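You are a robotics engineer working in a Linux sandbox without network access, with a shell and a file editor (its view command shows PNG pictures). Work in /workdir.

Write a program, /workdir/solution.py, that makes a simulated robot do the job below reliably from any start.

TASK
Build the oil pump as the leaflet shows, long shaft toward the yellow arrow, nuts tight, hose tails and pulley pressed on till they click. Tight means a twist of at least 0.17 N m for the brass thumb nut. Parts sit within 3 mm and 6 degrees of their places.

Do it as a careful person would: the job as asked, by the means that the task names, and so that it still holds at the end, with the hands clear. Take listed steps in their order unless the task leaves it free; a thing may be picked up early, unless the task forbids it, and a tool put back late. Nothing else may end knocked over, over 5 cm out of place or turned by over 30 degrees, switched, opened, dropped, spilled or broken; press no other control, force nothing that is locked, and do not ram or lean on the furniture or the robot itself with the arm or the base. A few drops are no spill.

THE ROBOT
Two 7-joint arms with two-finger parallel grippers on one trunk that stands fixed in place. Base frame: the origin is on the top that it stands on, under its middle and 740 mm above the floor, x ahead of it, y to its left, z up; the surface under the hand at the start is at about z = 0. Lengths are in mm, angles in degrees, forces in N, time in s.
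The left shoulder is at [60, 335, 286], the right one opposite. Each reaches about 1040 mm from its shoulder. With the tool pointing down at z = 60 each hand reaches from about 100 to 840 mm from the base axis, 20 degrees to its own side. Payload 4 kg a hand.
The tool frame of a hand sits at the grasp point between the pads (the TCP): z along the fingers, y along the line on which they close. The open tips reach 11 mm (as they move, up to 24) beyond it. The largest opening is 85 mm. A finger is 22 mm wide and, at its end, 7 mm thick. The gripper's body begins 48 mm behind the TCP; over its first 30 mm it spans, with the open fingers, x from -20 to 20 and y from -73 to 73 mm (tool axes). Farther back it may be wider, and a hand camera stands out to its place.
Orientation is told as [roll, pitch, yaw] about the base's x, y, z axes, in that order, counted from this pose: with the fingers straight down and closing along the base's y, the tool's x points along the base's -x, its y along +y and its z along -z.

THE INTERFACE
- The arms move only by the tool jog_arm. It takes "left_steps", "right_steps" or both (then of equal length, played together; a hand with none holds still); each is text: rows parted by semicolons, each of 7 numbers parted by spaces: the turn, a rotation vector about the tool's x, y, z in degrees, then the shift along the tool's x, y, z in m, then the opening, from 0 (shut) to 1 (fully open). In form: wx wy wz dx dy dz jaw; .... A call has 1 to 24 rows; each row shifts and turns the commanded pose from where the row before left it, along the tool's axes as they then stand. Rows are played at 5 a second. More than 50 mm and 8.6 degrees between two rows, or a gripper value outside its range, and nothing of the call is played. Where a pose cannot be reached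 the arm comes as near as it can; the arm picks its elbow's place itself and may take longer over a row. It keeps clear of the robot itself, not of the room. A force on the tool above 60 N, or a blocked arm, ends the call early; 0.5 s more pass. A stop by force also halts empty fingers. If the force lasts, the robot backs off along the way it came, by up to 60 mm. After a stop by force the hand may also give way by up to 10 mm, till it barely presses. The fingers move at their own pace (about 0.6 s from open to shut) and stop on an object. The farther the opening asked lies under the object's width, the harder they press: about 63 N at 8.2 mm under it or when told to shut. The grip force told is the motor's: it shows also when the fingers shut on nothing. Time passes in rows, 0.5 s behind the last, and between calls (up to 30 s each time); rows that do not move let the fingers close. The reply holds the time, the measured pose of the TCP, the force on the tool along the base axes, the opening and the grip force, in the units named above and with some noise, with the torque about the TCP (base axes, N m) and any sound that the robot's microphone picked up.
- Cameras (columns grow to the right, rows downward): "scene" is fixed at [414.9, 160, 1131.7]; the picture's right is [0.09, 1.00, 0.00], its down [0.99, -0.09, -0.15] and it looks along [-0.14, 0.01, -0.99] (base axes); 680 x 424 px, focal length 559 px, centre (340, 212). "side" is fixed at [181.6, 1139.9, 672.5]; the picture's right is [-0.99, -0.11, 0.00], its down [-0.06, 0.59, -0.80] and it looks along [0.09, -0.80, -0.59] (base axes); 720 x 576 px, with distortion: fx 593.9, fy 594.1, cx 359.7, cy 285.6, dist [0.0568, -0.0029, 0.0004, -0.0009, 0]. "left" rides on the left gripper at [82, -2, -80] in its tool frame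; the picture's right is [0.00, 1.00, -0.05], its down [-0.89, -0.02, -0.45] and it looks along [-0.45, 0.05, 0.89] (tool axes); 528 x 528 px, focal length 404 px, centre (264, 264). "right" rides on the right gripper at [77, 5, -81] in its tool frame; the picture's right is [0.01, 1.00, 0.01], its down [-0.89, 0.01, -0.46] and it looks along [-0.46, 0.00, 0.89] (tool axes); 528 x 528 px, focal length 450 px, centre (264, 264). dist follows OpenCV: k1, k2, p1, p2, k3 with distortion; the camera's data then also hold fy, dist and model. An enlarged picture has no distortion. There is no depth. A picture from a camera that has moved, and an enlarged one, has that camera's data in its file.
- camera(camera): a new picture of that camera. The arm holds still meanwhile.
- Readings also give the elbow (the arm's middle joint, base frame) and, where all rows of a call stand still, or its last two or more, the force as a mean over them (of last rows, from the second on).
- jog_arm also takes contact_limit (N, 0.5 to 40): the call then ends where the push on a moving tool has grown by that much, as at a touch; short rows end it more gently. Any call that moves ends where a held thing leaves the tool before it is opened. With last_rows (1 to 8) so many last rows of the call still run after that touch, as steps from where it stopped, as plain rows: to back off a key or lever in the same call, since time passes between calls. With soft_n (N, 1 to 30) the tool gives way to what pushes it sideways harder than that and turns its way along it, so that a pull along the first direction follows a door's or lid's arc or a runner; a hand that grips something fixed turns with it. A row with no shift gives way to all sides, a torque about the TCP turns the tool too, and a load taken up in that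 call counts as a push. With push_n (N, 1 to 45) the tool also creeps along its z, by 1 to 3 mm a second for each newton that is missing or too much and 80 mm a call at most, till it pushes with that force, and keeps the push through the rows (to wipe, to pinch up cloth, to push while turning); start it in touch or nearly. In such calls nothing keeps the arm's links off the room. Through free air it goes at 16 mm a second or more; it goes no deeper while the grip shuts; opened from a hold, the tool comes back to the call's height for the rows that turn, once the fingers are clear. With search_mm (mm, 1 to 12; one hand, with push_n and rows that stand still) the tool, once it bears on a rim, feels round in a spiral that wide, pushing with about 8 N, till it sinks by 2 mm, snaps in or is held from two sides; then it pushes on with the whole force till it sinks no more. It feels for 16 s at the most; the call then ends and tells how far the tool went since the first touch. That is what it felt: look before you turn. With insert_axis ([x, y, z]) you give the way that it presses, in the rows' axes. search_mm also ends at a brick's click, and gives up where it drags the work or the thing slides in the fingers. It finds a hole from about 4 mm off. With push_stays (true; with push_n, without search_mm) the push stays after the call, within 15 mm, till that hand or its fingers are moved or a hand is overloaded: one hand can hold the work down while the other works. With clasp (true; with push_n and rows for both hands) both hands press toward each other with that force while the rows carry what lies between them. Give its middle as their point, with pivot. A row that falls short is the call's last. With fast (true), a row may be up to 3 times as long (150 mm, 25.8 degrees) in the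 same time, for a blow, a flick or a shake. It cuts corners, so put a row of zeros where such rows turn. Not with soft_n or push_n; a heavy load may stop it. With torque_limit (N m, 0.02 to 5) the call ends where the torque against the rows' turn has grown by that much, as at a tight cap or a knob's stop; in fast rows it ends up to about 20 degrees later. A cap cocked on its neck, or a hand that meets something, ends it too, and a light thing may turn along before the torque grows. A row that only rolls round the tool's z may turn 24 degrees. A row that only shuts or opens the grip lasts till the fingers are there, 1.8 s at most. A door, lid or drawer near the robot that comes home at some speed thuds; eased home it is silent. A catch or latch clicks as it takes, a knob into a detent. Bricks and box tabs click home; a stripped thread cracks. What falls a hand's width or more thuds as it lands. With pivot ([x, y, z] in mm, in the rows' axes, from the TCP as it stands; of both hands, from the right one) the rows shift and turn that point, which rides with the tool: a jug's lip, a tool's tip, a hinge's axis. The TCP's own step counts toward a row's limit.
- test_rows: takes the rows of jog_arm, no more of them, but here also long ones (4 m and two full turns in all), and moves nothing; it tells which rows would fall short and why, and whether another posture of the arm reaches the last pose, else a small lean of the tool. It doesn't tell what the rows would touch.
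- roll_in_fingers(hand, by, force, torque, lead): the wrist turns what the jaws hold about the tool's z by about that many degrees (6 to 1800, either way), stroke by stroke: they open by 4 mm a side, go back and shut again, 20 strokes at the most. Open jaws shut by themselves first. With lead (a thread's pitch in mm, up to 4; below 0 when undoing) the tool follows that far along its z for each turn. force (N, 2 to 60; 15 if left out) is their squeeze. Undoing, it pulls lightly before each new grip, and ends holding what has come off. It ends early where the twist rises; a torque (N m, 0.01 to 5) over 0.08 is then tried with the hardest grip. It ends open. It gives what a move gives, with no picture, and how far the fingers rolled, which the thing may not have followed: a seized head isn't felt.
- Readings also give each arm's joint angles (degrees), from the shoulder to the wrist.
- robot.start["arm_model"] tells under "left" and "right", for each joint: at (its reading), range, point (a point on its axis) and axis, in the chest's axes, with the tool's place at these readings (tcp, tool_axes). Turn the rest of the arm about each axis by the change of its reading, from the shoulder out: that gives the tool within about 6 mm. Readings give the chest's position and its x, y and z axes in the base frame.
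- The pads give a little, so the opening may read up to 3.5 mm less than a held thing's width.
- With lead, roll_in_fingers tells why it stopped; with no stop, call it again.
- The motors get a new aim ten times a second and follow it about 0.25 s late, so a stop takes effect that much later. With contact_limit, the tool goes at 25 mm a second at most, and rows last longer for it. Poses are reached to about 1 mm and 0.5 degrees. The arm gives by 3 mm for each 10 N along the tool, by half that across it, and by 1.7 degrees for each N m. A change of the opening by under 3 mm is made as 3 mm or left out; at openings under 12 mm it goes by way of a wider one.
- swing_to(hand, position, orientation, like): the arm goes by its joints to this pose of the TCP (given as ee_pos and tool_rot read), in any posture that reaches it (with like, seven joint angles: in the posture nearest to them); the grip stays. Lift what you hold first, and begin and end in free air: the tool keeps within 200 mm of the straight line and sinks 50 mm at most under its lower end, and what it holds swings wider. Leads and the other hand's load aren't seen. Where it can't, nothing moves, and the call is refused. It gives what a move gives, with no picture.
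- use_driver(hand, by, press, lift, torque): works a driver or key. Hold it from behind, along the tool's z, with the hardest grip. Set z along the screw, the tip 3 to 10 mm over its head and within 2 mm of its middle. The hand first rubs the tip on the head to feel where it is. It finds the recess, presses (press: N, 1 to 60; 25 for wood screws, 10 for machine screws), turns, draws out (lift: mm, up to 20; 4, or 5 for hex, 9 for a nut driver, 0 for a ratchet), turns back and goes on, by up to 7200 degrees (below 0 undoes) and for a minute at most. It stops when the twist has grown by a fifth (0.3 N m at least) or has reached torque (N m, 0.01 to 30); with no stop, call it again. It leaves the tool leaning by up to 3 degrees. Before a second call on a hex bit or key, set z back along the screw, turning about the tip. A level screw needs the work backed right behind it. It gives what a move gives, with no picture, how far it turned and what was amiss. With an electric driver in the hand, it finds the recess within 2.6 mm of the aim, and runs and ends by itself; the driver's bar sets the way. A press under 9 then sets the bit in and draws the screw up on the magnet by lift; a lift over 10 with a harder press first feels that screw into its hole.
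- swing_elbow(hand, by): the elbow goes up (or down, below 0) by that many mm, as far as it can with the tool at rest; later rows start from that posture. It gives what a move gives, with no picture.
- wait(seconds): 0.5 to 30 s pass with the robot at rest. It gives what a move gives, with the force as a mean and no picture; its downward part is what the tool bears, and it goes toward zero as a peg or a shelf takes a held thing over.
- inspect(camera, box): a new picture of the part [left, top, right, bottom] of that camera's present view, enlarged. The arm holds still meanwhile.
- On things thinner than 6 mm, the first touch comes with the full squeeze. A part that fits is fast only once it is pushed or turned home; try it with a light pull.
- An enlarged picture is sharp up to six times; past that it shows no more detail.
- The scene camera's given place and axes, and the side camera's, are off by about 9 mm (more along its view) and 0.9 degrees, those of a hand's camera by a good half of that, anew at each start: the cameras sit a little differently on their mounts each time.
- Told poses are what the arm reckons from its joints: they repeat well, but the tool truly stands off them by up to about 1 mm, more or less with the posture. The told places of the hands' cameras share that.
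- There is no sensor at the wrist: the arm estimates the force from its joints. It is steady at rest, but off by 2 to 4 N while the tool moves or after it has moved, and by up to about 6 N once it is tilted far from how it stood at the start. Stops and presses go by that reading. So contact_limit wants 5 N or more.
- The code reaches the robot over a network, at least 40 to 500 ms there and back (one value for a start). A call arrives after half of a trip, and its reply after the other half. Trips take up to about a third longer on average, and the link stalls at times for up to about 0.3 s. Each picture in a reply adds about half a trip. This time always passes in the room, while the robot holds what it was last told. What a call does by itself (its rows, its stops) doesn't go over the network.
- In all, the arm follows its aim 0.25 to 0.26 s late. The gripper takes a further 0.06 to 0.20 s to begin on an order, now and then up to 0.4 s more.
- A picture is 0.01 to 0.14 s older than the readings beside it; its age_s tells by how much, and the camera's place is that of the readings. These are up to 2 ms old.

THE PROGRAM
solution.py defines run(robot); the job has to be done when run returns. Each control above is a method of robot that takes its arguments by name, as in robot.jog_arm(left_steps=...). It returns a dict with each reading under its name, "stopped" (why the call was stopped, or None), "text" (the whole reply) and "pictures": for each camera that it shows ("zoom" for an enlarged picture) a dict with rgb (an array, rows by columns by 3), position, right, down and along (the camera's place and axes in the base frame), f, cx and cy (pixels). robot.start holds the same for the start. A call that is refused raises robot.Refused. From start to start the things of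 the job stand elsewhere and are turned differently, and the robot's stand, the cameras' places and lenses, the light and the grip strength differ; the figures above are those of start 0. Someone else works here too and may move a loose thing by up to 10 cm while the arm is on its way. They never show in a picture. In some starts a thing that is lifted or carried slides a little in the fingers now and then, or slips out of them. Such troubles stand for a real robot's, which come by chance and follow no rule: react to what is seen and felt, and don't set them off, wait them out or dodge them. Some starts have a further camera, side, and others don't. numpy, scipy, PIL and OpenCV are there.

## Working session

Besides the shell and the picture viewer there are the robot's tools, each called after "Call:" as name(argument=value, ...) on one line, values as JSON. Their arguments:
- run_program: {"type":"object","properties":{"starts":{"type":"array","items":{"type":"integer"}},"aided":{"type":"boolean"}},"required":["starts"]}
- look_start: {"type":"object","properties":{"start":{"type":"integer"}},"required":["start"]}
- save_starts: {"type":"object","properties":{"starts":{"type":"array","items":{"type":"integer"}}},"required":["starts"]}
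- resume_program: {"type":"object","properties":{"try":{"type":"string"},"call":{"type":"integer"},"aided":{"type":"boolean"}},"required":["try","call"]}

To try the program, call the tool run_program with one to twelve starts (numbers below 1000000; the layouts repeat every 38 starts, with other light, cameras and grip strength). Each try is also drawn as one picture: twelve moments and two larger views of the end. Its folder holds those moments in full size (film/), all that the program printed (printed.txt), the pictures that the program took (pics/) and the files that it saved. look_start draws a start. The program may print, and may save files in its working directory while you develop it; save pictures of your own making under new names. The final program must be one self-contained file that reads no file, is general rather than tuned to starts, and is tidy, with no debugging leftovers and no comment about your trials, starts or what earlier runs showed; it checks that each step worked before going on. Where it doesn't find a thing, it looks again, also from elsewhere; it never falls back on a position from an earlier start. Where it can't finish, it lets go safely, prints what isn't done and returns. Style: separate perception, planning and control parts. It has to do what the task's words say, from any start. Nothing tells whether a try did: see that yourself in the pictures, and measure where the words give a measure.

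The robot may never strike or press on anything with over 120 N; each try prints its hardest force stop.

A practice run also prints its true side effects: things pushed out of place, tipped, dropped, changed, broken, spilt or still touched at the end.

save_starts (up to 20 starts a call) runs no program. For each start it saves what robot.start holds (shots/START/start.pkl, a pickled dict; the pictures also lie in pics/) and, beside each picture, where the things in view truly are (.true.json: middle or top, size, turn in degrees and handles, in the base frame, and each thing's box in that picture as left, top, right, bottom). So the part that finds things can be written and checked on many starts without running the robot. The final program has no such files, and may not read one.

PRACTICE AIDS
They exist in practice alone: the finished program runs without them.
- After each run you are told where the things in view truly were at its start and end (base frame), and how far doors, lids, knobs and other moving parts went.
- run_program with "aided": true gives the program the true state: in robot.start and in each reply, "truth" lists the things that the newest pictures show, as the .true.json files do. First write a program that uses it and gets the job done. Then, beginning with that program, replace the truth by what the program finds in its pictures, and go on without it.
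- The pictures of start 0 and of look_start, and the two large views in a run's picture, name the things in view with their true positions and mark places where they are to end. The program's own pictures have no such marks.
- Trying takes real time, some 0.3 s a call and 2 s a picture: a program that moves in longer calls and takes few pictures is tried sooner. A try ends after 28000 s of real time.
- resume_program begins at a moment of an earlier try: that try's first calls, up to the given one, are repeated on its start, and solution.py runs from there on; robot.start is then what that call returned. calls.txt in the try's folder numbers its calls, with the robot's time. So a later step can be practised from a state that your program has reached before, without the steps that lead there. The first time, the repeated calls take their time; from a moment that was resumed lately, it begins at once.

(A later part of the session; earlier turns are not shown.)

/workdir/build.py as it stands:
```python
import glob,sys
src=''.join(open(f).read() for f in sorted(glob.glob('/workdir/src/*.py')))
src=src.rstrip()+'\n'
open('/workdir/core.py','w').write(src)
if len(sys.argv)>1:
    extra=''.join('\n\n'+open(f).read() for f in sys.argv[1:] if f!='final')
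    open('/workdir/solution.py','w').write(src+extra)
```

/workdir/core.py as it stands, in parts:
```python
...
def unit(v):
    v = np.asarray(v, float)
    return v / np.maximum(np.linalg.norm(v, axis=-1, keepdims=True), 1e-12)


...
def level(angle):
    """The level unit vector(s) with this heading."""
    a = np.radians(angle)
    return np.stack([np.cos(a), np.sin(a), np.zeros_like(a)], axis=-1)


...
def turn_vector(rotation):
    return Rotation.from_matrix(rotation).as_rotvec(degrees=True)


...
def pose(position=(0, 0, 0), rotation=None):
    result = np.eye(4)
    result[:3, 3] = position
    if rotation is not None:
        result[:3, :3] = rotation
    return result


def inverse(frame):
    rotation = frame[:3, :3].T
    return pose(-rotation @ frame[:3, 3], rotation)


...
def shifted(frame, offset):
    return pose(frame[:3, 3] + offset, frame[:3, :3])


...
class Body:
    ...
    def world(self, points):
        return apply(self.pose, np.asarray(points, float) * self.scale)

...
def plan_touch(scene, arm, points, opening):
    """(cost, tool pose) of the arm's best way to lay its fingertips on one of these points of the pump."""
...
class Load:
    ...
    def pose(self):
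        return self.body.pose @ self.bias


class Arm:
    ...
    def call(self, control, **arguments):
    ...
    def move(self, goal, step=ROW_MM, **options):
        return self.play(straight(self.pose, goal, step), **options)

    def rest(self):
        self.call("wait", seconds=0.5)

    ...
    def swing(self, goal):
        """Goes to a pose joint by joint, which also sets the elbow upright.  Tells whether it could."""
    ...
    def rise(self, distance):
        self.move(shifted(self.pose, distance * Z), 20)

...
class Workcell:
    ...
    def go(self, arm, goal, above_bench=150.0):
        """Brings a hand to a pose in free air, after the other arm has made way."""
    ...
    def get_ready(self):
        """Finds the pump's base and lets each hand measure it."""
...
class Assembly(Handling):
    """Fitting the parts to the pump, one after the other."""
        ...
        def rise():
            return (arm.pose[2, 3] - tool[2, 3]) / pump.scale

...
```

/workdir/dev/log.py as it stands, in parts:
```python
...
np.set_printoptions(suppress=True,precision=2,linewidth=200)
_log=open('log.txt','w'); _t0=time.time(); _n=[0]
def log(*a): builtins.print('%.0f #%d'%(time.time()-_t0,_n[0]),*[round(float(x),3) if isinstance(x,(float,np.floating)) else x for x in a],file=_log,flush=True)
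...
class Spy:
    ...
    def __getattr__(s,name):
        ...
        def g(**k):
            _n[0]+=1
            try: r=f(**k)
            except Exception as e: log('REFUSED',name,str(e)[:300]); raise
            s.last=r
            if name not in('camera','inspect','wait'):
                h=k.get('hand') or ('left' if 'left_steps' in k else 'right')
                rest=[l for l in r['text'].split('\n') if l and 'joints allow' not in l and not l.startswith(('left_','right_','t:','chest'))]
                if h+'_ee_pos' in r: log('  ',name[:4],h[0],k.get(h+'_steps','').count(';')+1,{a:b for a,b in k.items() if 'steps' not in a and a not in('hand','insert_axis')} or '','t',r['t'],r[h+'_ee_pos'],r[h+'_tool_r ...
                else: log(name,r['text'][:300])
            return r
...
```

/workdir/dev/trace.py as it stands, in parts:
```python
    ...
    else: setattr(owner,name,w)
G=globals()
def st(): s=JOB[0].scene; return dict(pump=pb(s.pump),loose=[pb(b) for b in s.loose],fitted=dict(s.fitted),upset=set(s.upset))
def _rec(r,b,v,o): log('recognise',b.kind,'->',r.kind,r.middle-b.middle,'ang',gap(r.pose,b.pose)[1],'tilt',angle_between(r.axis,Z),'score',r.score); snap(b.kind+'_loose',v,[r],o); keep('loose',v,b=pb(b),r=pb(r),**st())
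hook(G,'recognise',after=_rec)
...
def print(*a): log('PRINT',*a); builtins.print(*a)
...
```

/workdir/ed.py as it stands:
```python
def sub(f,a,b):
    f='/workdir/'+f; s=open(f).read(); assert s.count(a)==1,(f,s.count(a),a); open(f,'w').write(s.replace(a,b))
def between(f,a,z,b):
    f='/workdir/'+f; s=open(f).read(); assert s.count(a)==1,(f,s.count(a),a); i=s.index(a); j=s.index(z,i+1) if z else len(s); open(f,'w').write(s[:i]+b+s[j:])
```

```bash
cd /workdir && grep -v '^[0-9]* #[0-9]*    ' runs/014_start1/log.txt | cut -c1-220
```

```text
51 #20 calibrated left [319.39  99.13  26.66] 84.168 0.936 0.91
108 #44 calibrated right [319.48  99.01  26.86] 84.221 0.936 0.859
130 #51 found [('bl', 363, -126), ('ca', 517, 338), ('pu', 152, -85), ('nu', 253, 160), ('nu', 422, 84), ('ho', 182, 36), ('bu', 153, -258), ('bu', 212, -201), ('nu', 209, 155), ('do', 345, -171), ('do', 349, -213)]
151 #59 found [('bl', 363, -126), ('pu', 152, -85), ('nu', 253, 160), ('nu', 422, 84), ('ho', 182, 36), ('bu', 153, -258), ('bu', 212, -201), ('nu', 209, 155), ('do', 345, -171), ('do', 349, -213), ('co', 189, 490), ('ca
185 #66 found [('nu', 253, 160), ('nu', 209, 155), ('co', 189, 490), ('ca', 517, 340), ('nu', 377, 381), ('bl', 364, -129), ('pu', 154, -90), ('sh', 381, -343), ('lo', 266, -328), ('nu', 423, 79), ('ho', 461, -135), ('ho
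185 #66 ===== bush (18, 0)
186 #66 chosen left cost 36.702 direct True open 32.716 width 18.716 tilt 0.0 [ 212.63 -203.58    2.48]
207 #69 recognise bush -> bush [-1.43  2.21 -0.02] ang 0.027 tilt 0.0 score 0.904
216 #73 held False [-0.23  0.7   0.72] [-0.03 -0.02  0.01] score 0.91
216 #73 held False [-0.61 -0.02  0.67] [-0.02 -0.02 -0.01] score 0.91
225 #76 held True [ 0.39 -0.08  1.55] [ 0.14 -0.4   0.04] score 0.92
229 #78 pump [ 0.45 -0.21 -0.07] score 0.854
234 #80 lowered True [17.48 -0.36 -6.89]
238 #83 pump [-0.23 -0.21 -0.07] score 0.877
238 #83 HOOK Traceback (most recent call last):
  File "solution.py", line 2591, in w
    try: after and after(r,*a,**k)
                   ~~~~~^^^^^^^^^^
  File "solution.py", line 2605, in _seat
    def _seat(r,b,v,o): log('seated',b.kind,rel(b.pose,r.pose),'score',r.score); snap(b.kind+'_seat',v,[r],o); keep('seat',v,b=pb(b),r=pb(r),**st())
                                            ^^^
NameError: name 'rel' is not defined

252 #89 felt rise -0.317
252 #89 ===== bush (-18, 0)
252 #89 chosen right cost 65.462 direct True open 32.716 width 18.716 tilt 30.0 [ 154.53 -261.05    2.28]
261 #92 recognise bush -> bush [-1.36  2.13 -0.04] ang 0.038 tilt 0.0 score 0.871
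269 #96 held False [-0.73 -0.45  1.42] [-0.03 -0.02  0.26] score 0.873
269 #96 held False [-1.06 -0.18  1.56] [-0.02 -0.04  0.29] score 0.872
280 #99 held True [ 0.34  0.78 -0.45] [-0.    0.32  0.39] score 0.908
284 #101 pump [ 0.77  0.86 -0.03] score 0.754
304 #104 lowered True [-19.51  -2.11  -6.2 ]
309 #107 pump [-0.1   0.1   0.03] score 0.729
309 #107 HOOK Traceback (most recent call last):
  File "solution.py", line 2591, in w
    try: after and after(r,*a,**k)
                   ~~~~~^^^^^^^^^^
  File "solution.py", line 2605, in _seat
    def _seat(r,b,v,o): log('seated',b.kind,rel(b.pose,r.pose),'score',r.score); snap(b.kind+'_seat',v,[r],o); keep('seat',v,b=pb(b),r=pb(r),**st())
                                            ^^^
NameError: name 'rel' is not defined

324 #113 felt rise -0.424
324 #113 ===== dowel (52, 0)
325 #113 chosen right cost 21.729 direct True open 23.358 width 9.358 tilt 0.0 [ 345.64 -173.21   20.31]
330 #115 recognise dowel -> dowel [-0.67  2.17  0.01] ang 0.011 tilt 0.0 score 0.85
338 #119 held False [-0.21 -0.63 -0.11] [-0.11 -0.08  0.03] score 0.842
338 #119 held False [-0.09  0.01  0.03] [-0.08 -0.18 -0.01] score 0.829
351 #123 held True [ 0.02 -0.57 -0.33] [0.18 0.19 0.07] score 0.86
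355 #125 pump [ 0.53  0.24 -0.07] score 0.827
370 #130 lowered True [ 56.95  -1.38 -21.26]
376 #133 pump [ 0.01 -0.13 -0.07] score 0.792
376 #133 HOOK Traceback (most recent call last):
  File "solution.py", line 2591, in w
    try: after and after(r,*a,**k)
                   ~~~~~^^^^^^^^^^
  File "solution.py", line 2605, in _seat
    def _seat(r,b,v,o): log('seated',b.kind,rel(b.pose,r.pose),'score',r.score); snap(b.kind+'_seat',v,[r],o); keep('seat',v,b=pb(b),r=pb(r),**st())
                                            ^^^
NameError: name 'rel' is not defined

403 #142 felt rise 4.916
403 #142 PRINT Trying again: the dowel pin did not go home.
404 #142 chosen right cost 14.497 direct True open 23.358 width 9.358 tilt 0.0 [324.38 147.43  38.01]
408 #144 recognise dowel -> dowel [0.27 1.73 1.3 ] ang 4.164 tilt 4.164 score 0.883
416 #148 held False [0.85 0.52 0.36] [ 0.26  1.34 -0.14] score 0.763
427 #152 held True [7.4  0.08 4.5 ] [ 0.14  7.64 -0.49] score 0.562
431 #154 pump [ 0.12  0.09 -0.03] score 0.767
456 #157 lowered True [ 58.94  -4.06 -28.45]
461 #160 pump [ 0.07  0.17 -0.03] score 0.625
461 #160 HOOK Traceback (most recent call last):
  File "solution.py", line 2591, in w
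    try: after and after(r,*a,**k)
                   ~~~~~^^^^^^^^^^
  File "solution.py", line 2605, in _seat
    def _seat(r,b,v,o): log('seated',b.kind,rel(b.pose,r.pose),'score',r.score); snap(b.kind+'_seat',v,[r],o); keep('seat',v,b=pb(b),r=pb(r),**st())
                                            ^^^
NameError: name 'rel' is not defined

466 #162 pump [ 0.23  0.14 -0.1 ] score 0.82
466 #162 HOOK Traceback (most recent call last):
  File "solution.py", line 2591, in w
    try: after and after(r,*a,**k)
                   ~~~~~^^^^^^^^^^
  File "solution.py", line 2605, in _seat
    def _seat(r,b,v,o): log('seated',b.kind,rel(b.pose,r.pose),'score',r.score); snap(b.kind+'_seat',v,[r],o); keep('seat',v,b=pb(b),r=pb(r),**st())
                                            ^^^
NameError: name 'rel' is not defined

474 #166 felt rise -3.526
474 #166 PRINT Trying again: the dowel pin did not go home.
492 #173 found [('nu', 209, 155), ('co', 189, 490), ('ca', 517, 340), ('nu', 377, 381), ('bl', 364, -129), ('sh', 381, -343), ('lo', 266, -328), ('do', 350, -215), ('pu', 152, -85), ('nu', 422, 84), ('nu', 254, 160), ('h
495 #173 chosen left cost 22.299 direct True open 23.358 width 9.358 tilt 0.0 [ 349.51 -214.92   20.31]
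516 #177 recognise dowel -> dowel [-0.58  1.9   0.01] ang 0.012 tilt 0.0 score 0.761
524 #181 held False [-0.31 -0.87 -0.21] [-0.24 -0.73 -0.05] score 0.808
524 #181 held False [-0.21  0.04 -0.05] [-0.19 -0.87 -0.06] score 0.808
534 #184 held True [ 1.22  0.77 -0.79] [-0.32  0.73 -0.16] score 0.797
537 #186 pump [ 0.12 -0.41  0.05] score 0.753
569 #192 lowered True [ 43.34 -15.46 -14.36]
575 #195 pump [ 0.16  0.06 -0.05] score 0.728
575 #195 HOOK Traceback (most recent call last):
  File "solution.py", line 2591, in w
    try: after and after(r,*a,**k)
                   ~~~~~^^^^^^^^^^
  File "solution.py", line 2605, in _seat
    def _seat(r,b,v,o): log('seated',b.kind,rel(b.pose,r.pose),'score',r.score); snap(b.kind+'_seat',v,[r],o); keep('seat',v,b=pb(b),r=pb(r),**st())
                                            ^^^
NameError: name 'rel' is not defined

582 #199 pump [-0.42  0.08 -0.06] score 0.78
583 #199 HOOK Traceback (most recent call last):
  File "solution.py", line 2591, in w
    try: after and after(r,*a,**k)
                   ~~~~~^^^^^^^^^^
  File "solution.py", line 2605, in _seat
    def _seat(r,b,v,o): log('seated',b.kind,rel(b.pose,r.pose),'score',r.score); snap(b.kind+'_seat',v,[r],o); keep('seat',v,b=pb(b),r=pb(r),**st())
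                                            ^^^
NameError: name 'rel' is not defined

592 #203 felt rise -3.098
592 #203 PRINT Trying again: the dowel pin did not go home.
598 #203 chosen right cost 618.842 direct False open 23.358 width 9.358 tilt 0.034 [320.94 134.08  31.34]
619 #210 recognise dowel -> dowel [-1.38  0.13  0.  ] ang 0.334 tilt 89.912 score 0.22
619 #210 PRINT Trying again: the dowel pin was not where it had been.
641 #217 found [('nu', 209, 155), ('co', 189, 490), ('ca', 517, 340), ('nu', 377, 381), ('bl', 364, -129), ('sh', 381, -343), ('lo', 266, -328), ('do', 536, 17), ('pu', 152, -85), ('nu', 422, 83), ('nu', 254, 160), ('ho'
647 #217 chosen right cost 619.032 direct False open 23.358 width 9.358 tilt 0.0 [337.77 138.32  31.54]
667 #219 recognise dowel -> dowel [0.29 1.75 0.  ] ang 0.261 tilt 89.77 score 0.808
675 #223 held False [ 0.16  0.06 -0.12] [-0.    0.43 -0.48] score 0.852
679 #224 put down
690 #226 held True [0.09 0.1  1.05] [-0.   -1.66  0.3 ] score 0.652
705 #230 chosen right cost 592.068 direct False open 23.358 width 9.358 tilt 0.0 [ 550.   -320.      0.65]
713 #232 recognise dowel -> dowel [ 4.68 -1.46  0.  ] ang 0.225 tilt 89.866 score 0.46
722 #236 held False [0.59 0.5  0.65] [-0.01 -0.19 -0.41] score 0.355
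725 #237 put down
731 #239 held True [-9.16 -0.51  7.06] [ 0.04  1.74 -0.58] score 0.687
746 #243 chosen right cost 592.103 direct False open 23.358 width 9.358 tilt 0.0 [ 550.   -320.      0.65]
753 #245 recognise dowel -> dowel [ 6.88 -2.04 -0.  ] ang 1.093 tilt 89.948 score 0.378
753 #245 PRINT Trying again: the dowel pin was not where it had been.
771 #252 found [('nu', 209, 155), ('co', 189, 490), ('ca', 517, 340), ('nu', 377, 381), ('bl', 364, -129), ('lo', 266, -328), ('do', 536, 17), ('pu', 152, -85), ('nu', 422, 83), ('nu', 254, 160), ('ho', 182, 37), ('sh', 
777 #252 chosen left cost 660.055 direct False open 23.358 width 9.358 tilt 0.07 [535.55  17.39   0.65]
800 #257 recognise dowel -> dowel [ 3.68  9.17 -0.  ] ang 0.265 tilt 90.182 score 0.459
810 #262 PRINT Trying again: the dowel pin was not gripped.
829 #269 found [('nu', 209, 155), ('co', 189, 490), ('ca', 517, 340), ('nu', 377, 381), ('lo', 266, -328), ('pu', 152, -85), ('sh', 381, -342), ('do', 553, -322), ('bl', 363, -125), ('nu', 422, 83), ('nu', 254, 160), ('h
834 #269 chosen right cost 622.726 direct False open 23.358 width 9.358 tilt 0.295 [327.65 118.77  31.34]
853 #273 recognise dowel -> dowel [-1.16 -0.11  0.  ] ang 0.533 tilt 89.804 score 0.84
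861 #277 held False [ 0.11 -0.7  -0.22] [ 0.01  0.53 -0.3 ] score 0.921
865 #278 put down
872 #280 held True [-0.41 -0.31 -0.3 ] [ 0.01 -0.16  0.14] score 0.631
886 #284 chosen right cost 592.073 direct False open 23.358 width 9.358 tilt 0.0 [360.   260.     0.65]
892 #286 recognise dowel -> dowel [4.34 0.03 0.  ] ang 0.1 tilt 89.928 score 0.342
892 #286 PRINT Trying again: the dowel pin was not where it had been.
907 #293 found [('co', 189, 490), ('lo', 266, -328), ('pu', 152, -85), ('sh', 381, -342), ('do', 553, -322), ('bl', 363, -125), ('ho', 461, -132), ('ho', 182, 36), ('ca', 518, 339), ('nu', 377, 380), ('nu', 209, 156), ('
913 #293 chosen right cost 592.882 direct False open 23.358 width 9.358 tilt 0.023 [ 552.58 -321.64    0.65]
926 #295 recognise dowel -> dowel [-0.28  0.57  0.  ] ang 0.243 tilt 89.896 score 0.508
934 #299 held False [ 0.07 -0.32  0.62] [ 0.01  0.34 -0.01] score 0.803
937 #300 put down
944 #302 PRINT Trying again: the dowel pin slipped out of the fingers.
944 #302 PRINT Stopped: the dowel pin slipped out of the fingers 13
```

```bash
cd /workdir && cat > lg.sh <<'EOF'
#!/bin/bash
# lg.sh run_dir from to  -> log lines by call number
awk -v a=$2 -v b=$3 '{n=substr($2,2)+0; if ($2 ~ /^#/ && n>=a && n<=b) {$1=""; print}}' runs/$1/log.txt | grep -v HOOK | sed -e 's/, /,/g' -e "s/'//g" -e 's/ q3 [-0-9.]*//' -e 's/contact_limit/cl/' | cut -c1-${4:-330}
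EOF
chmod +x lg.sh; ./lg.sh 014_start1 76 166
```

```text
 #76 held True [ 0.39 -0.08 1.55] [ 0.14 -0.4 0.04] score 0.92
 #77 jog_ l 2 t 190.5 [320.0,116.7,68.3] [-0.3,0.7,144.2] F [-4.6,1.2,2.1] M [-0.04,-0.68,-0.1] o 17.9 42.3
 #78 pump [ 0.45 -0.21 -0.07] score 0.854
 #79 jog_ l 1 {cl: 10} t 192.6 [320.1,116.8,63.5] [-0.3,0.7,144.3] F [-4.2,0.8,2.0] M [0.04,-0.63,-0.01] o 17.9 41.1
 #80 jog_ l 3 {cl: 10} t 194.2 [320.7,116.4,54.4] [0.1,0.4,144.4] F [-1.7,0.6,2.6] M [0.09,-0.34,0.02] o 17.9 41.6
 #80 lowered True [17.48 -0.36 -6.89]
 #81 jog_ l 1 t 196.2 [320.7,116.3,54.6] [0.1,0.4,144.3] F [-2.4,1.1,3.0] M [0.08,-0.32,0.02] o 26.0 0.0
 #82 jog_ l 3 t 197.8 [320.2,116.5,99.9] [0.0,0.4,144.3] F [-2.6,-0.1,-0.6] M [0.04,-0.33,-0.02] o 26.5 0.1
 #83 pump [-0.23 -0.21 -0.07] score 0.877
 #84 jog_ l 3 t 200.4 [321.4,116.1,85.2] [0.4,0.0,140.6] F [-1.2,1.9,1.9] M [-0.21,-0.16,-0.02] o 0.0 31.8
 #85 jog_ l 1 t 201.6 [321.6,116.1,85.6] [0.4,0.1,140.7] F [-1.3,1.9,1.9] M [-0.21,-0.18,-0.04] o 0.0 31.7
 #86 jog_ l 13 {cl: 8} t 205.2 [321.7,116.2,51.3] [-0.1,0.0,140.6] F [-3.1,1.2,5.7] M [-0.04,-0.15,0.03] o 0.0 31.5
 #87 jog_ l 5 {push_n: 20.25} t 207.3 [321.7,116.2,51.3] [-0.1,0.0,140.6] F [-5.1,2.6,18.5] M [0.01,-0.08,0.05] o 0.0 31.1
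 #88 jog_ l 7 {push_n: 8} t 209.7 [321.7,116.2,51.3] [-0.1,0.0,140.6] F [-3.5,1.4,8.1] M [-0.04,-0.13,0.03] o 0.0 31.4
 #89 jog_ l 3 t 211.3 [322.1,116.1,99.3] [-0.1,0.1,140.7] F [-3.4,0.8,0.2] M [-0.01,-0.43,0.05] o 0.0 32.0
 #89 felt rise -0.317
 #89 ===== bush (-18,0)
 #89 chosen right cost 65.462 direct True open 32.716 width 18.716 tilt 30.0 [ 154.53 -261.05 2.28]
 #90 jog_ l 14 t 216.6 [389.2,518.5,370.4] [-0.1,-0.1,-150.4] F [-2.0,1.1,0.7] M [-0.07,-0.26,-0.02] o 0.0 32.1
 #91 jog_ r 9 t 219.4 [195.6,-236.7,105.8] [0.1,-30.0,-149.8] F [-0.3,0.2,0.9] M [-0.12,-0.07,-0.04] o 32.8 0.2
 #92 recognise bush -> bush [-1.36 2.13 -0.04] ang 0.038 tilt 0.0 score 0.871
 #93 jog_ r 2 {cl: 12} t 222.6 [181.7,-242.8,76.3] [0.0,-29.9,-149.8] F [-0.9,-1.5,-0.2] M [0.1,-0.07,-0.19] o 32.8 0.1
 #94 jog_ r 12 {cl: 9} t 226.0 [157.1,-256.7,29.0] [0.1,-29.9,-150.3] F [0.6,-1.2,-0.2] M [0.16,0.21,-0.08] o 32.8 0.2
 #95 jog_ r 1 t 227.7 [157.5,-256.5,29.2] [-0.1,-30.1,-150.3] F [1.5,-1.9,0.3] M [0.22,0.22,-0.24] o 18.7 41.5
 #96 held False [-0.73 -0.45 1.42] [-0.03 -0.02 0.26] score 0.873
 #96 held False [-1.06 -0.18 1.56] [-0.02 -0.04 0.29] score 0.872
 #97 jog_ r 5 t 230.5 [157.2,-256.7,54.1] [-0.1,-30.1,-150.3] F [-1.2,-0.5,-0.7] M [-0.08,-0.08,-0.39] o 18.7 42.5
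 #98 jog_ r 12 t 234.1 [320.9,81.0,80.5] [-0.2,-30.4,159.5] F [0.0,-1.4,-0.2] M [0.07,-0.02,-0.26] o 18.7 41.8
 #99 held True [ 0.34 0.78 -0.45] [-0. 0.32 0.39] score 0.908
 #100 jog_ r 2 t 236.8 [322.3,80.4,68.1] [-0.1,-30.3,159.5] F [0.2,-0.6,0.5] M [-0.02,0.03,-0.04] o 18.7 41.6
 #101 pump [ 0.77 0.86 -0.03] score 0.754
 #102 jog_ r 2 {cl: 10} t 239.0 [320.5,82.3,62.2] [-0.5,-30.5,159.7] F [0.1,-0.5,-0.1] M [0.06,-0.03,0.0] o 18.7 41.8
 #103 jog_ r 3 {cl: 10} t 240.8 [321.0,82.6,60.9] [-0.8,-30.4,160.2] F [-0.2,-0.2,-1.2] M [-0.09,-0.05,-0.1] o 18.7 41.8 stopped in row 3 (right hand): the force on the tool changed by as much as was asked; the commanded pose now lies on the rows line,as far along as the tool got stopped in row 3 (right hand): the force on the t
 #104 jog_ r 8 {push_n: 20,search_mm: 3} t 249.8 [323.4,80.3,53.8] [-0.1,-31.2,159.5] F [-0.8,-1.2,1.0] M [-0.01,-0.14,-0.07] o 18.5 41.7 stopped in row 8 (right hand): it sank and bears again,or is held from two sides; the commanded pose is now the measured one the right tool went since the first touch: [2.0,-2.1,-6.5] | stoppe
 #104 lowered True [-19.51 -2.11 -6.2 ]
 #105 jog_ r 1 t 251.2 [323.4,80.3,53.7] [-0.1,-31.2,159.5] F [-0.5,-1.1,0.2] M [-0.01,-0.16,-0.03] o 27.3 0.0
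 #106 jog_ r 3 t 252.8 [322.9,79.9,99.0] [-0.1,-31.1,159.5] F [0.9,-1.6,-1.4] M [0.1,0.09,-0.23] o 27.3 0.1
 #107 pump [-0.1 0.1 0.03] score 0.729
 #108 jog_ r 9 t 256.5 [316.7,83.2,85.3] [0.1,-0.1,-151.8] F [0.1,-0.8,-0.1] M [-0.02,0.15,0.15] o 0.0 31.0
 #109 jog_ r 1 t 257.7 [317.0,83.5,85.7] [0.1,-0.1,-151.9] F [0.2,-0.4,0.2] M [-0.07,0.12,0.12] o 0.0 30.8
 #110 jog_ r 13 {cl: 8} t 261.4 [317.5,82.7,51.5] [0.0,0.0,-151.9] F [-1.1,-1.2,4.4] M [-0.14,0.12,0.16] o 0.0 30.6
 #111 jog_ r 5 {push_n: 20.25} t 263.4 [317.5,82.7,51.4] [0.0,0.0,-151.9] F [-3.7,-5.7,20.3] M [-0.26,0.21,0.15] o 0.0 31.3
 #112 jog_ r 7 {push_n: 8} t 265.8 [317.5,82.7,51.4] [0.0,0.0,-151.9] F [-1.7,-2.3,8.2] M [-0.18,0.13,0.15] o 0.0 30.9
 #113 jog_ r 3 t 267.4 [317.3,82.2,98.5] [-0.3,-0.1,-151.9] F [-0.5,0.3,-0.7] M [-0.18,0.15,-0.13] o 0.0 31.1
 #113 felt rise -0.424
 #113 ===== dowel (52,0)
 #113 chosen right cost 21.729 direct True open 23.358 width 9.358 tilt 0.0 [ 345.64 -173.21 20.31]
 #114 jog_ r 8 t 270.9 [345.6,-174.1,137.8] [-0.1,0.3,165.2] F [-0.3,0.5,0.0] M [-0.25,0.08,0.06] o 22.9 0.1
 #115 recognise dowel -> dowel [-0.67 2.17 0.01] ang 0.011 tilt 0.0 score 0.85
 #116 jog_ r 2 {cl: 12} t 274.2 [344.9,-170.4,102.7] [0.3,-0.3,164.8] F [-1.0,-0.4,0.8] M [0.04,-0.13,0.17] o 22.9 0.0
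 #117 jog_ r 11 {cl: 9} t 277.5 [345.2,-170.4,49.5] [0.1,0.2,164.9] F [0.5,0.0,0.2] M [0.03,0.18,0.09] o 22.9 0.0
 #118 jog_ r 1 t 279.0 [345.4,-170.5,49.8] [-0.4,0.1,164.9] F [0.1,0.1,0.2] M [0.0,0.08,0.03] o 9.1 41.8
 #119 held False [-0.21 -0.63 -0.11] [-0.11 -0.08 0.03] score 0.842
 #119 held False [-0.09 0.01 0.03] [-0.08 -0.18 -0.01] score 0.829
 #120 jog_ r 5 t 281.8 [345.2,-170.3,75.1] [-0.4,0.1,164.9] F [0.1,-0.3,-1.2] M [-0.03,0.1,-0.18] o 9.1 41.6
 #121 jog_ r 14 t 285.8 [323.2,147.9,94.6] [-0.2,0.0,-110.8] F [-0.7,0.0,-1.7] M [-0.01,-0.02,0.12] o 9.1 42.4
 #122 jog_ r 1 t 287.1 [325.6,148.3,96.9] [-0.2,0.0,-110.8] F [0.0,0.8,-0.6] M [-0.23,0.09,-0.02] o 9.1 42.2
 #123 held True [ 0.02 -0.57 -0.33] [0.18 0.19 0.07] score 0.86
 #124 jog_ r 2 t 289.5 [324.3,147.4,83.5] [-0.1,0.0,-110.8] F [-0.1,0.4,-0.7] M [-0.07,0.03,0.12] o 9.1 42.1
 #125 pump [ 0.53 0.24 -0.07] score 0.827
 #126 jog_ r 2 {cl: 10} t 291.6 [325.0,147.8,78.0] [-0.6,-0.3,-110.3] F [-0.1,-0.3,-1.4] M [0.01,-0.01,0.11] o 9.1 41.6
 #127 jog_ r 6 {cl: 10} t 293.7 [325.1,148.8,73.4] [-0.2,0.1,-110.8] F [1.1,1.0,-1.3] M [0.0,0.06,0.18] o 9.1 42.0 stopped in row 5 (right hand): the force on the tool changed by as much as was asked; the commanded pose now lies on the rows line,as far along as the tool got stopped in row 5 (right hand): the force on the tool ch
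 #128 jog_ r 5 {push_n: 20.25} t 295.7 [325.6,150.5,69.6] [-0.1,0.4,-110.8] F [-2.0,-2.9,18.3] M [-0.09,0.08,0.11] o 9.1 41.8
 #129 jog_ r 5 {push_n: 33.75} t 297.7 [326.4,152.2,56.0] [-0.2,0.7,-110.7] F [-3.2,-3.3,26.2] M [-0.09,-0.06,0.15] o 9.1 42.1
 #130 jog_ r 7 {push_n: 8} t 300.2 [326.4,152.2,55.7] [-0.2,0.7,-110.7] F [0.2,1.7,7.5] M [0.15,-0.2,0.16] o 9.1 41.4
 #130 lowered True [ 56.95 -1.38 -21.26]
 #131 jog_ r 1 t 302.1 [326.4,152.1,55.7] [-0.2,0.8,-110.7] F [-1.0,-0.5,0.3] M [0.01,-0.13,0.15] o 16.9 0.1
 #132 jog_ r 3 t 303.8 [325.2,148.9,94.0] [-0.4,0.1,-110.7] F [-0.6,0.5,-1.9] M [-0.14,-0.1,-0.07] o 16.9 0.0
 #133 pump [ 0.01 -0.13 -0.07] score 0.792
 #134 jog_ r 3 t 306.4 [324.4,147.9,112.0] [-0.2,0.0,-118.8] F [-0.3,0.5,0.0] M [-0.1,0.07,0.11] o 0.0 33.4
 #135 jog_ r 1 t 307.6 [324.5,148.0,112.2] [-0.2,0.0,-118.8] F [-0.3,0.4,0.2] M [-0.08,0.04,0.12] o 0.0 33.4
 #136 jog_ r 13 {cl: 8} t 311.2 [324.5,148.4,85.1] [0.2,0.2,-118.8] F [-0.7,-0.8,0.2] M [0.14,-0.04,0.19] o 0.0 31.7 stopped in row 13 (right hand): the force on the tool changed by as much as was asked; the commanded pose now lies on the rows line,as far along as the tool got stopped in row 13 (right hand): the force on the too
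 #137 jog_ r 5 {push_n: 20.25} t 313.2 [324.9,148.9,84.7] [0.5,0.3,-119.2] F [-4.3,-6.5,21.6] M [-0.07,0.08,0.16] o 0.0 31.7
 #138 jog_ r 5 {push_n: 33.75} t 315.2 [324.9,148.9,84.5] [0.5,0.6,-119.3] F [-5.9,-10.1,34.5] M [-0.13,0.12,0.15] o 0.0 32.0
 #139 jog_ r 5 {push_n: 45.0} t 317.3 [324.5,148.6,83.7] [0.6,0.9,-119.3] F [-7.0,-11.7,44.7] M [-0.24,0.07,0.12] o 0.0 32.2
 #140 jog_ r 5 {push_n: 45.0} t 319.3 [323.7,148.3,82.4] [0.5,1.0,-119.3] F [-6.4,-9.6,46.1] M [-0.18,0.13,0.11] o 0.0 31.3
 #141 jog_ r 9 {push_n: 8} t 322.1 [324.7,149.1,82.6] [0.4,0.2,-119.2] F [-2.0,-1.0,8.3] M [-0.15,0.03,0.05] o 0.0 31.9
 #142 jog_ r 3 t 323.7 [324.3,148.9,128.6] [0.5,0.1,-119.3] F [-1.0,-0.3,-1.3] M [0.1,-0.07,-0.21] o 0.0 33.5
 #142 felt rise 4.916
 #142 PRINT Trying again: the dowel pin did not go home.
 #142 chosen right cost 14.497 direct True open 23.358 width 9.358 tilt 0.0 [324.38 147.43 38.01]
 #143 jog_ r 5 t 326.4 [324.5,146.8,155.5] [0.0,-0.2,-149.9] F [0.3,-0.2,-0.9] M [-0.09,0.04,-0.13] o 22.9 0.1
 #144 recognise dowel -> dowel [0.27 1.73 1.3 ] ang 4.164 tilt 4.164 score 0.883
 #145 jog_ r 2 {cl: 12} t 329.6 [326.1,155.5,122.2] [2.8,-3.1,-149.8] F [-0.5,0.7,-1.0] M [-0.04,-0.18,0.19] o 22.9 0.1
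 #146 jog_ r 12 {cl: 9} t 333.0 [326.3,150.4,66.7] [2.7,-3.1,-150.3] F [-0.4,0.2,0.5] M [-0.13,-0.05,0.17] o 22.9 0.0
 #147 jog_ r 1 t 334.4 [326.2,150.9,67.1] [2.6,-3.1,-150.3] F [-0.7,0.5,0.1] M [-0.07,-0.03,0.11] o 9.1 41.9
 #148 held False [0.85 0.52 0.36] [ 0.26 1.34 -0.14] score 0.763
 #149 jog_ r 5 t 337.4 [326.4,151.1,95.7] [2.7,-3.1,-150.3] F [0.3,-0.4,-3.6] M [-0.01,0.17,0.15] o 9.1 41.8
 #150 jog_ r 8 t 340.2 [323.7,147.5,91.8] [-0.1,-1.3,-110.7] F [0.3,-0.1,-1.2] M [-0.09,0.01,0.08] o 9.1 41.6
 #151 jog_ r 1 t 341.5 [325.3,148.7,96.1] [0.1,-1.6,-110.8] F [-1.1,-0.2,-0.8] M [-0.01,-0.19,-0.11] o 9.1 41.5
 #152 held True [7.4 0.08 4.5 ] [ 0.14 7.64 -0.49] score 0.562
 #153 jog_ r 2 t 344.0 [323.4,144.8,86.6] [0.3,-8.8,-111.3] F [-0.4,-1.0,0.4] M [0.14,-0.12,0.07] o 9.1 41.9
 #154 pump [ 0.12 0.09 -0.03] score 0.767
 #155 jog_ r 1 {cl: 10} t 346.1 [323.8,145.7,86.0] [0.5,-9.0,-111.3] F [-1.5,-1.8,4.8] M [0.16,-0.16,0.09] o 9.1 41.6
 #156 jog_ r 7 {cl: 10} t 348.0 [324.6,148.9,85.7] [0.2,-8.6,-111.3] F [-1.2,0.6,-0.7] M [-0.13,-0.17,0.09] o 9.1 41.7 stopped in row 5 (right hand): the force on the tool changed by as much as was asked; the commanded pose now lies on the rows line,as far along as the tool got stopped in row 5 (right hand): the force on the too
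 #157 jog_ r 8 {push_n: 20,search_mm: 3} t 361.7 [328.0,152.5,53.4] [0.3,-10.1,-111.3] F [-1.6,0.1,-0.8] M [-0.17,-0.12,0.09] o 9.1 41.4 stopped in row 8 (right hand): it sank and bears again,or is held from two sides; the commanded pose is now the measured one the right tool went since the first touch: [2.8,2.3,-32.1] | stopped
 #157 lowered True [ 58.94 -4.06 -28.45]
 #158 jog_ r 1 t 363.6 [328.1,152.8,53.4] [0.3,-10.0,-111.3] F [-1.2,0.6,-1.5] M [-0.27,-0.04,0.04] o 17.2 0.1
 #159 jog_ r 3 t 365.2 [327.8,152.7,98.1] [0.2,-10.0,-111.3] F [-0.1,-0.7,-2.3] M [0.13,0.02,-0.25] o 17.2 0.1
 #160 pump [ 0.07 0.17 -0.03] score 0.625
 #161 jog_ r 12 t 369.6 [319.8,98.9,167.9] [0.2,0.2,168.8] F [0.5,0.0,-0.1] M [0.03,0.14,-0.04] o 40.0 0.1
 #162 pump [ 0.23 0.14 -0.1 ] score 0.82
 #163 jog_ r 3 t 372.1 [324.0,148.8,110.8] [-0.1,-0.2,-178.9] F [-1.2,-0.5,0.1] M [0.04,-0.23,0.11] o 0.0 32.9
 #164 jog_ r 1 t 373.3 [324.0,148.5,111.4] [-0.2,-0.1,-179.0] F [-0.7,-0.7,0.2] M [0.06,-0.17,0.08] o 0.0 33.1
 #165 jog_ r 13 {cl: 8} t 376.9 [323.7,147.0,74.7] [-0.1,-0.2,-179.0] F [0.1,-0.7,-0.1] M [0.05,0.13,0.23] o 0.0 32.8
 #166 jog_ r 3 t 378.6 [323.1,147.0,124.7] [0.2,0.0,-179.0] F [-0.4,-0.6,-2.2] M [-0.02,-0.01,-0.17] o 0.0 32.6
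 #166 felt rise -3.526
 #166 PRINT Trying again: the dowel pin did not go home.
```

```bash
cd /workdir && sed -n 120,130p runs/014_start1/calls.txt | cut -c1-300; ls runs/014_start1 | head -20; cat src/40_kin.py src/45_path.py; cat src/00_head.py | sed -n 1,109p
```

```text
120 281.8 s jog_arm
121 285.8 s jog_arm
122 287.1 s jog_arm
123 287.6 s inspect
124 289.5 s jog_arm
125 289.9 s inspect
126 291.6 s jog_arm
127 293.7 s jog_arm
128 295.7 s jog_arm
129 297.7 s jog_arm
130 300.2 s jog_arm
calls.txt
d051_watch.jpg
d059_watch.jpg
d066_watch.jpg
d069_bush_loose.jpg
d073_bush_held.jpg
d076_bush_held.jpg
d078_pump.jpg
d083_pump.jpg
d092_bush_loose.jpg
d096_bush_held.jpg
d099_bush_held.jpg
d101_pump.jpg
d107_pump.jpg
d115_dowel_loose.jpg
d119_dowel_held.jpg
d123_dowel_held.jpg
d125_pump.jpg
d133_pump.jpg
d144_dowel_loose.jpg
# ======================================================================================
# Planning
# ======================================================================================

COLUMN, UPPER_ARM = 9, 17      # an arm's spheres up to these cover its column, and its upper arm and elbow


class Kinematics:
    """One arm's chain: roll and pitch joints by turns, straight up when all read zero."""

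    def __init__(self, start, hand):
        model = start["arm_model"][hand]
        chest = pose(start["chest position"], np.array(start["chest axes"], float).T)
        points = apply(chest, model["point"])
        axes = unit(np.array(model["axis"], float) @ chest[:3, :3].T)
        undo = np.eye(4)
        self.points, self.axes = np.zeros((7, 3)), np.zeros((7, 3))
        for k, reading in enumerate(model["at"]):
            self.points[k], self.axes[k] = apply(undo, points[k]), undo[:3, :3] @ axes[k]
            undo = undo @ self._about(points[k], axes[k], -reading)
        self.tool = undo @ chest @ pose(model["tcp"], np.array(model["tool_axes"], float).T)
        self.limits = np.array(model["range"], float)
        self.signs = np.sign([axis[1 if k % 2 else 2] for k, axis in enumerate(self.axes)])
        self.shoulder = np.array([*self.points[0, :2], self.points[1, 2]])
        self.upper, self.fore = np.diff(self.points[[1, 3, 5], 2])
        self.hand = self.tool[2, 3] - self.points[5, 2]
        self.sideways = self.points[5, 1] - self.points[0, 1]

    @staticmethod
    def _about(point, axis, angle):
        rotation = turn(axis * angle)
        return pose(point - rotation @ point, rotation)

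    def forward(self, joints):
        """The tool's pose, and a point on each joint's axis, and the axes."""
        frame, points, axes = np.eye(4), [], []
        for point, axis, angle in zip(self.points, self.axes, joints):
            points.append(apply(frame, point))
            axes.append(frame[:3, :3] @ axis)
            frame = frame @ self._about(point, axis, angle)
        return frame @ self.tool, np.array(points), np.array(axes)

    def posture(self, tool):
        """Joint angles with the elbow up for a tool pose; the stretched arm's if it is too far."""
        wrist = tool[:3, 3] - self.hand * tool[:3, 2] - self.shoulder
        out = np.sqrt(max(wrist[0] ** 2 + wrist[1] ** 2 - self.sideways ** 2, 1.0))
        swing = heading(wrist) - np.degrees(np.arctan2(self.sideways, out))
        cosine = (out ** 2 + wrist[2] ** 2 - self.upper ** 2 - self.fore ** 2) / (2 * self.upper * self.fore)
        bend = np.arccos(np.clip(cosine, -1, 1))
        lean = np.arctan2(out, wrist[2]) - np.arctan2(self.fore * np.sin(bend), self.upper + self.fore * np.cos(bend))
        forearm = turn(Z * swing) @ turn(Y * np.degrees(lean + bend))
        rest = forearm.T @ tool[:3, :3] @ self.tool[:3, :3].T
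        roll, pitch = heading(rest[:, 2]), np.degrees(np.arccos(np.clip(rest[2, 2], -1, 1)))
        spin = heading([-rest[2, 0], rest[2, 1]])
        if abs(roll) > 125:
            roll, pitch, spin = roll + 180, -pitch, spin + 180
        return wrap(self.signs * np.array([swing, np.degrees(lean), 0, np.degrees(bend), roll, pitch, spin]))

    def margin(self, joints):
        """Degrees to spare at the tightest joint; the rolls need room for the elbow's drift."""
        below = joints - self.limits[:, 0] - (10, 5, 10, 16, 20, 6, 22)
        above = self.limits[:, 1] - joints - (10, 5, 10, 4, 20, 6, 22)
        return min(below.min(), above.min())

    def trespass(self, tool):
        """How near the hand and the forearm come to the axis of the other arm's column."""
        wrist = apply(tool, (0, 0, -self.hand))
        points = np.vstack([np.linspace(self.shoulder, wrist, 9), apply(tool, [(40, 0, -100), (0, 0, -45)])])
        return np.linalg.norm((points - self.shoulder * (1, -1, 1))[:, :2], axis=1).min()

    def follow(self, joints, tools):
        """The postures that the least joint motion gives along a path of tool poses."""
        postures = []
        for goal in tools:
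            for _ in range(2):
                tool, points, axes = self.forward(joints)
                jacobian = np.vstack([np.cross(axes, tool[:3, 3] - points).T / 1000, axes.T])
                error = np.r_[(goal[:3, 3] - tool[:3, 3]) / 1000,
                              np.radians(turn_vector(goal[:3, :3] @ tool[:3, :3].T))]
                step = jacobian.T @ np.linalg.solve(jacobian @ jacobian.T + 1e-5 * np.eye(6), error)
                joints = joints + np.degrees(step)
            postures.append(joints)
        return postures

    def keeps_elbow_up(self, joints, tools):
        postures = np.array(self.follow(joints, tools))
        inside = (postures > self.limits[:, 0] + 3) & (postures < self.limits[:, 1] - 3)
        return inside.all() and abs(postures[:, 2]).max() < 40 and abs(postures[-1, 2]) < 25

    def spheres(self, joints):
        """Centres and radii of spheres that cover the arm from its foot to the fingertips."""
        tool, points, _ = self.forward(joints)
        corners = [self.shoulder * (1, 1, 0), self.shoulder, points[3], points[5], apply(tool, (0, 0, -150))]
        links = [np.linspace(a, b, n, endpoint=False) for a, b, n in zip(corners, corners[1:], (6, 8, 6, 3))]
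        hand = apply(tool, [(20, 0, -150), (70, 0, -100), (0, 0, -90), (0, 0, -45), (0, 0, 0)])
        return np.vstack(links + [hand]), np.r_[np.full(23, 52.0), 65, 32, 72, 72, 50]


ROW_MM, ROW_DEGREES = 46.0, 8.4
HOVER = 90.0              # how far behind a grasp the hand stops to look
STROKE = 160.0            # of the wrist, when it turns a nut


def straight(a, b, step=ROW_MM):
    """Poses from a (left out) to b, one for each row."""
    distance, angle = gap(a, b)
    count = max(1, int(np.ceil(max(distance / step, angle / ROW_DEGREES))))
    return [blend(a, b, k / count) for k in range(1, count + 1)]


def paced(poses):
    """Resamples a dense path into rows, with a short last one to settle on."""
    cost = np.cumsum([0] + [max(d / ROW_MM, a / ROW_DEGREES) + 1e-6
                            for d, a in map(gap, poses, poses[1:])])
    ease = min(0.3, cost[-1] / 2)
    marks = np.r_[np.linspace(0, cost[-1] - ease, int(np.ceil(cost[-1] - ease)) + 1)[1:], cost[-1]]
    places = np.interp(marks, cost, np.arange(len(poses)))
    steps = np.minimum(places.astype(int), len(poses) - 2)
    return [blend(poses[k], poses[k + 1], place - k) for k, place in zip(steps, places)]


def raised(tool, height):
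    return shifted(tool, Z * max(0.0, height - tool[2, 3]))


def transit(kinematics, joints, start, goal, height, tuck=0.0):
    """A path that rises to `height`, swings round the shoulder with the elbow up, and sinks onto the goal.

    Halfway it is drawn toward the shoulder by the share `tuck` of its reach beyond the folded arm's.
    """
    first, last = raised(start, height), raised(goal, height)
    begin, end = kinematics.posture(first), kinematics.posture(last)
    if begin[5] * joints[5] < 0:
        begin = begin * (1, 1, 1, 1, 1, -1, 1) + (0, 0, 0, 0, 180, 0, 180)
    begin = joints + wrap(begin - joints)
    offsets = [inverse(kinematics.forward(q)[0]) @ p for q, p in ((begin, first), (end, last))]
    middle = []
    for share in np.linspace(0, 1, 3 + int(np.abs(end - begin).max() / 8)):
        tool = kinematics.forward(begin + share * (end - begin))[0] @ blend(*offsets, share)
        line = first[2, 3] + share * (last[2, 3] - first[2, 3])
        outward = (tool[:3, 3] - kinematics.shoulder) * (1, 1, 0)
        inward = tuck * np.sin(np.pi * share) * max(0.0, np.linalg.norm(outward) - 290)
        middle.append(shifted(raised(tool, line), -inward * unit(outward)))
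    return paced([start] + middle + [goal])


def swing_stages(kinematics, joints, path, height):
    """Poses along a path, so close that swings from one to the next stay near it."""
    tools = [raised(tool, height) for tool in path]
    points = np.array([tool[:3, 3] for tool in tools])
    for count in range(1, 6):
        stages = [tools[max(0, len(tools) * k // count - 1)] for k in range(1, count + 1)]
        pairs = list(itertools.pairwise([joints] + [kinematics.posture(stage) for stage in stages]))
        halfway = [kinematics.forward((a + b) / 2)[0][:3, 3] for a, b in pairs]
        strays = [np.linalg.norm(points - point, axis=1).min() for point in halfway]
        if max(abs(a[0] - b[0]) for a, b in pairs) < 90 and max(strays[count > 1:]) < 40:
            break
    return stages


"""Builds the gear oil pump of the leaflet with two arms.

Units are millimetres, degrees and newtons.  A pose is a 4 x 4 matrix.
Layout of the file: geometry, part models, perception, planning, control, the job.
"""
import contextlib
import copy
import functools
import itertools
from dataclasses import dataclass

import cv2
import numpy as np
from scipy import ndimage
from scipy.optimize import least_squares
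from scipy.spatial.transform import Rotation

# ======================================================================================
# Geometry
# ======================================================================================

X, Y, Z = np.eye(3)
HANDS = ("left", "right")
TOOL_DOWN = np.diag([-1.0, 1.0, -1.0])


def rating(option):
    """The cost or merit at the head of a tuple."""
    return option[0]


def unit(v):
    v = np.asarray(v, float)
    return v / np.maximum(np.linalg.norm(v, axis=-1, keepdims=True), 1e-12)


def wrap(angle, period=360.0):
    return (angle + period / 2) % period - period / 2


def heading(v):
    return np.degrees(np.arctan2(v[1], v[0]))


def level(angle):
    """The level unit vector(s) with this heading."""
    a = np.radians(angle)
    return np.stack([np.cos(a), np.sin(a), np.zeros_like(a)], axis=-1)


def angle_between(a, b):
    return np.degrees(np.arccos(np.clip(unit(a) @ unit(b), -1, 1)))


def turn(axis, angle=None):
    """Rotation matrix about an axis, or of a rotation vector given in degrees."""
    vector = np.asarray(axis, float) if angle is None else unit(axis) * angle
    return cv2.Rodrigues(np.radians(vector))[0]


def turn_vector(rotation):
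    return Rotation.from_matrix(rotation).as_rotvec(degrees=True)


def turn_onto(a, b):
    """The shortest rotation that takes direction a to direction b."""
    axis = np.cross(a, b)
    if np.linalg.norm(axis) < 1e-9:
        axis = np.cross(a, X if abs(a[0]) < 0.9 else Y)
    return turn(axis, angle_between(a, b))


def pose(position=(0, 0, 0), rotation=None):
    result = np.eye(4)
    result[:3, 3] = position
    if rotation is not None:
        result[:3, :3] = rotation
    return result


def inverse(frame):
    rotation = frame[:3, :3].T
    return pose(-rotation @ frame[:3, 3], rotation)


def apply(frame, points):
    return np.asarray(points, float) @ frame[:3, :3].T + frame[:3, 3]


def shifted(frame, offset):
    return pose(frame[:3, 3] + offset, frame[:3, :3])


def nudge(change):
    """The pose for three shifts and a rotation vector."""
    return pose(change[:3], turn(change[3:6]))


def gap(a, b):
    """Distance and angle between two poses."""
    cosine = (np.trace(a[:3, :3].T @ b[:3, :3]) - 1) / 2
    return np.linalg.norm(a[:3, 3] - b[:3, 3]), np.degrees(np.arccos(np.clip(cosine, -1, 1)))


def blend(a, b, share):
    rotation = a[:3, :3] @ turn(turn_vector(a[:3, :3].T @ b[:3, :3]) * share)
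    return pose(a[:3, 3] + share * (b[:3, 3] - a[:3, 3]), rotation)
```

```bash
cd /workdir
python3 - <<'EOF'
from ed import *
sub('dev/log.py',"            s.last=r\n","            s.last=r; pickle.dump((_n[0],name,k,{a:b for a,b in r.items() if a not in('pictures','truth')}),_calls); _calls.flush()\n")
sub('dev/log.py',"_log=open('log.txt','w');","_calls=open('calls.pkl','wb'); _log=open('log.txt','w');")
sub('dev/log.py',"rest=[l for l in r['text'].split('\\n') if l and 'joints allow' not in l and not l.startswith(('left_','right_','t:','chest'))]","rest=[l for l in r['text'].split('\\n') if l and 'joints allow' not in l and not l.startswith(('left_','right_','t:','chest')) and l not in (r['stopped'] or '')]")
sub('dev/log.py',"r['stopped'] or '',","(r['stopped'] or '').replace('the force on the tool changed by as much as was asked; the commanded pose now lies on the rows\\' line, as far along as the tool got','TOUCH').replace('; the commanded pose is now the measured one',' =M'),")
sub('dev/trace.py',"G=globals()\n","G=globals()\ndef rel(a,b): d=inverse(a)@b; return d[:3,3],turn_vector(d[:3,:3])\n")
sub('dev/trace.py',"log('seated',b.kind,rel(b.pose,r.pose),","log('seated',b.kind,*rel(b.pose,r.pose),")
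EOF
cat > dev/exp2.py <<'EOF'
def run(robot):
    try:
        pickle.dump(robot.start,open('start.pkl','wb'))
        robot=Spy(robot); job=Assembly(robot); job.get_ready(); sc=job.scene
        rng=np.random.default_rng(int(abs(sc.pump.pose[0,3])*10))
        for arm in job.ready_arms:
            def raw(steps,**o):
                R=arm.pose[:3,:3]
                rows='; '.join(' '.join('%.6f'%x for x in (0,0,0,*(np.array(s,float)@R/1000),arm.jaw/85)) for s in steps)
                arm.call('jog_arm',**{arm.hand+'_steps':rows},**o)
            _,tool=plan_touch(sc,arm,sc.pump.world([(0,24,0),(0,-24,0)]),0); arm.jaw=0
            job.go(arm,shifted(tool,90*Z),100); arm.rest()
            log('MARK swing'); arm.swing(shifted(tool,120*Z)); arm.rest()
            for k in range(14):
                d=unit(rng.normal(size=3))*[0.3,0.6,1,2,4,8,0.6][k%7]; raw([d]); arm.rest()
            log('MARK creep')
            for ax in (X,Y):
                for sg in (1,1,1,1,-1,-1,-1,-1): raw([ax*0.3*sg,0*X])
            log('MARK descents')
            for k in range(5):
                d=level(rng.uniform(0,360))*10
                raw([d+20*Z]); raw([-d]); raw([-2*Z]*5,contact_limit=10); raw([-2*Z]*5,**({'contact_limit':10} if k%2 else {})); arm.rest()
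            log('MARK dither')
            for k in range(4):
                d=unit(rng.normal(size=3))*5; raw([d]); arm.rest()
                v=np.array([1,1,1.]); raw([2*v,-3.4*v,2.3*v,-1.4*v,.5*v]); arm.rest()
            job.go(arm,shifted(tool,60*Z),60); arm.move(shifted(tool,5*Z),10); arm.rest()
            log('MARK press')
            for k in range(14):
                raw([-1.*Z,-1.*Z,0*Z])
                if np.linalg.norm(arm.force)>46: break
            arm.rest(); n=k+1
            for ax in (X,Y): raw([ax*1.5,0*Z]); raw([-ax*3,0*Z]); raw([ax*1.5,0*Z])
            for k in range(n): raw([Z,Z,0*Z])
            log('MARK touch')
            raw([-2*Z]*8,contact_limit=10); arm.rest(); raw([0*Z]); raw([2*Z]*3); arm.rest()
            raw([-1*Z]*22,contact_limit=35); arm.rest(); raw([0*Z]); raw([2*Z]*3); arm.rest()
            arm.rise(70)
    except Exception: log(traceback.format_exc()); builtins.print('CRASH')
EOF
python3 build.py dev/log.py dev/exp2.py
```

```text
(no output)
```

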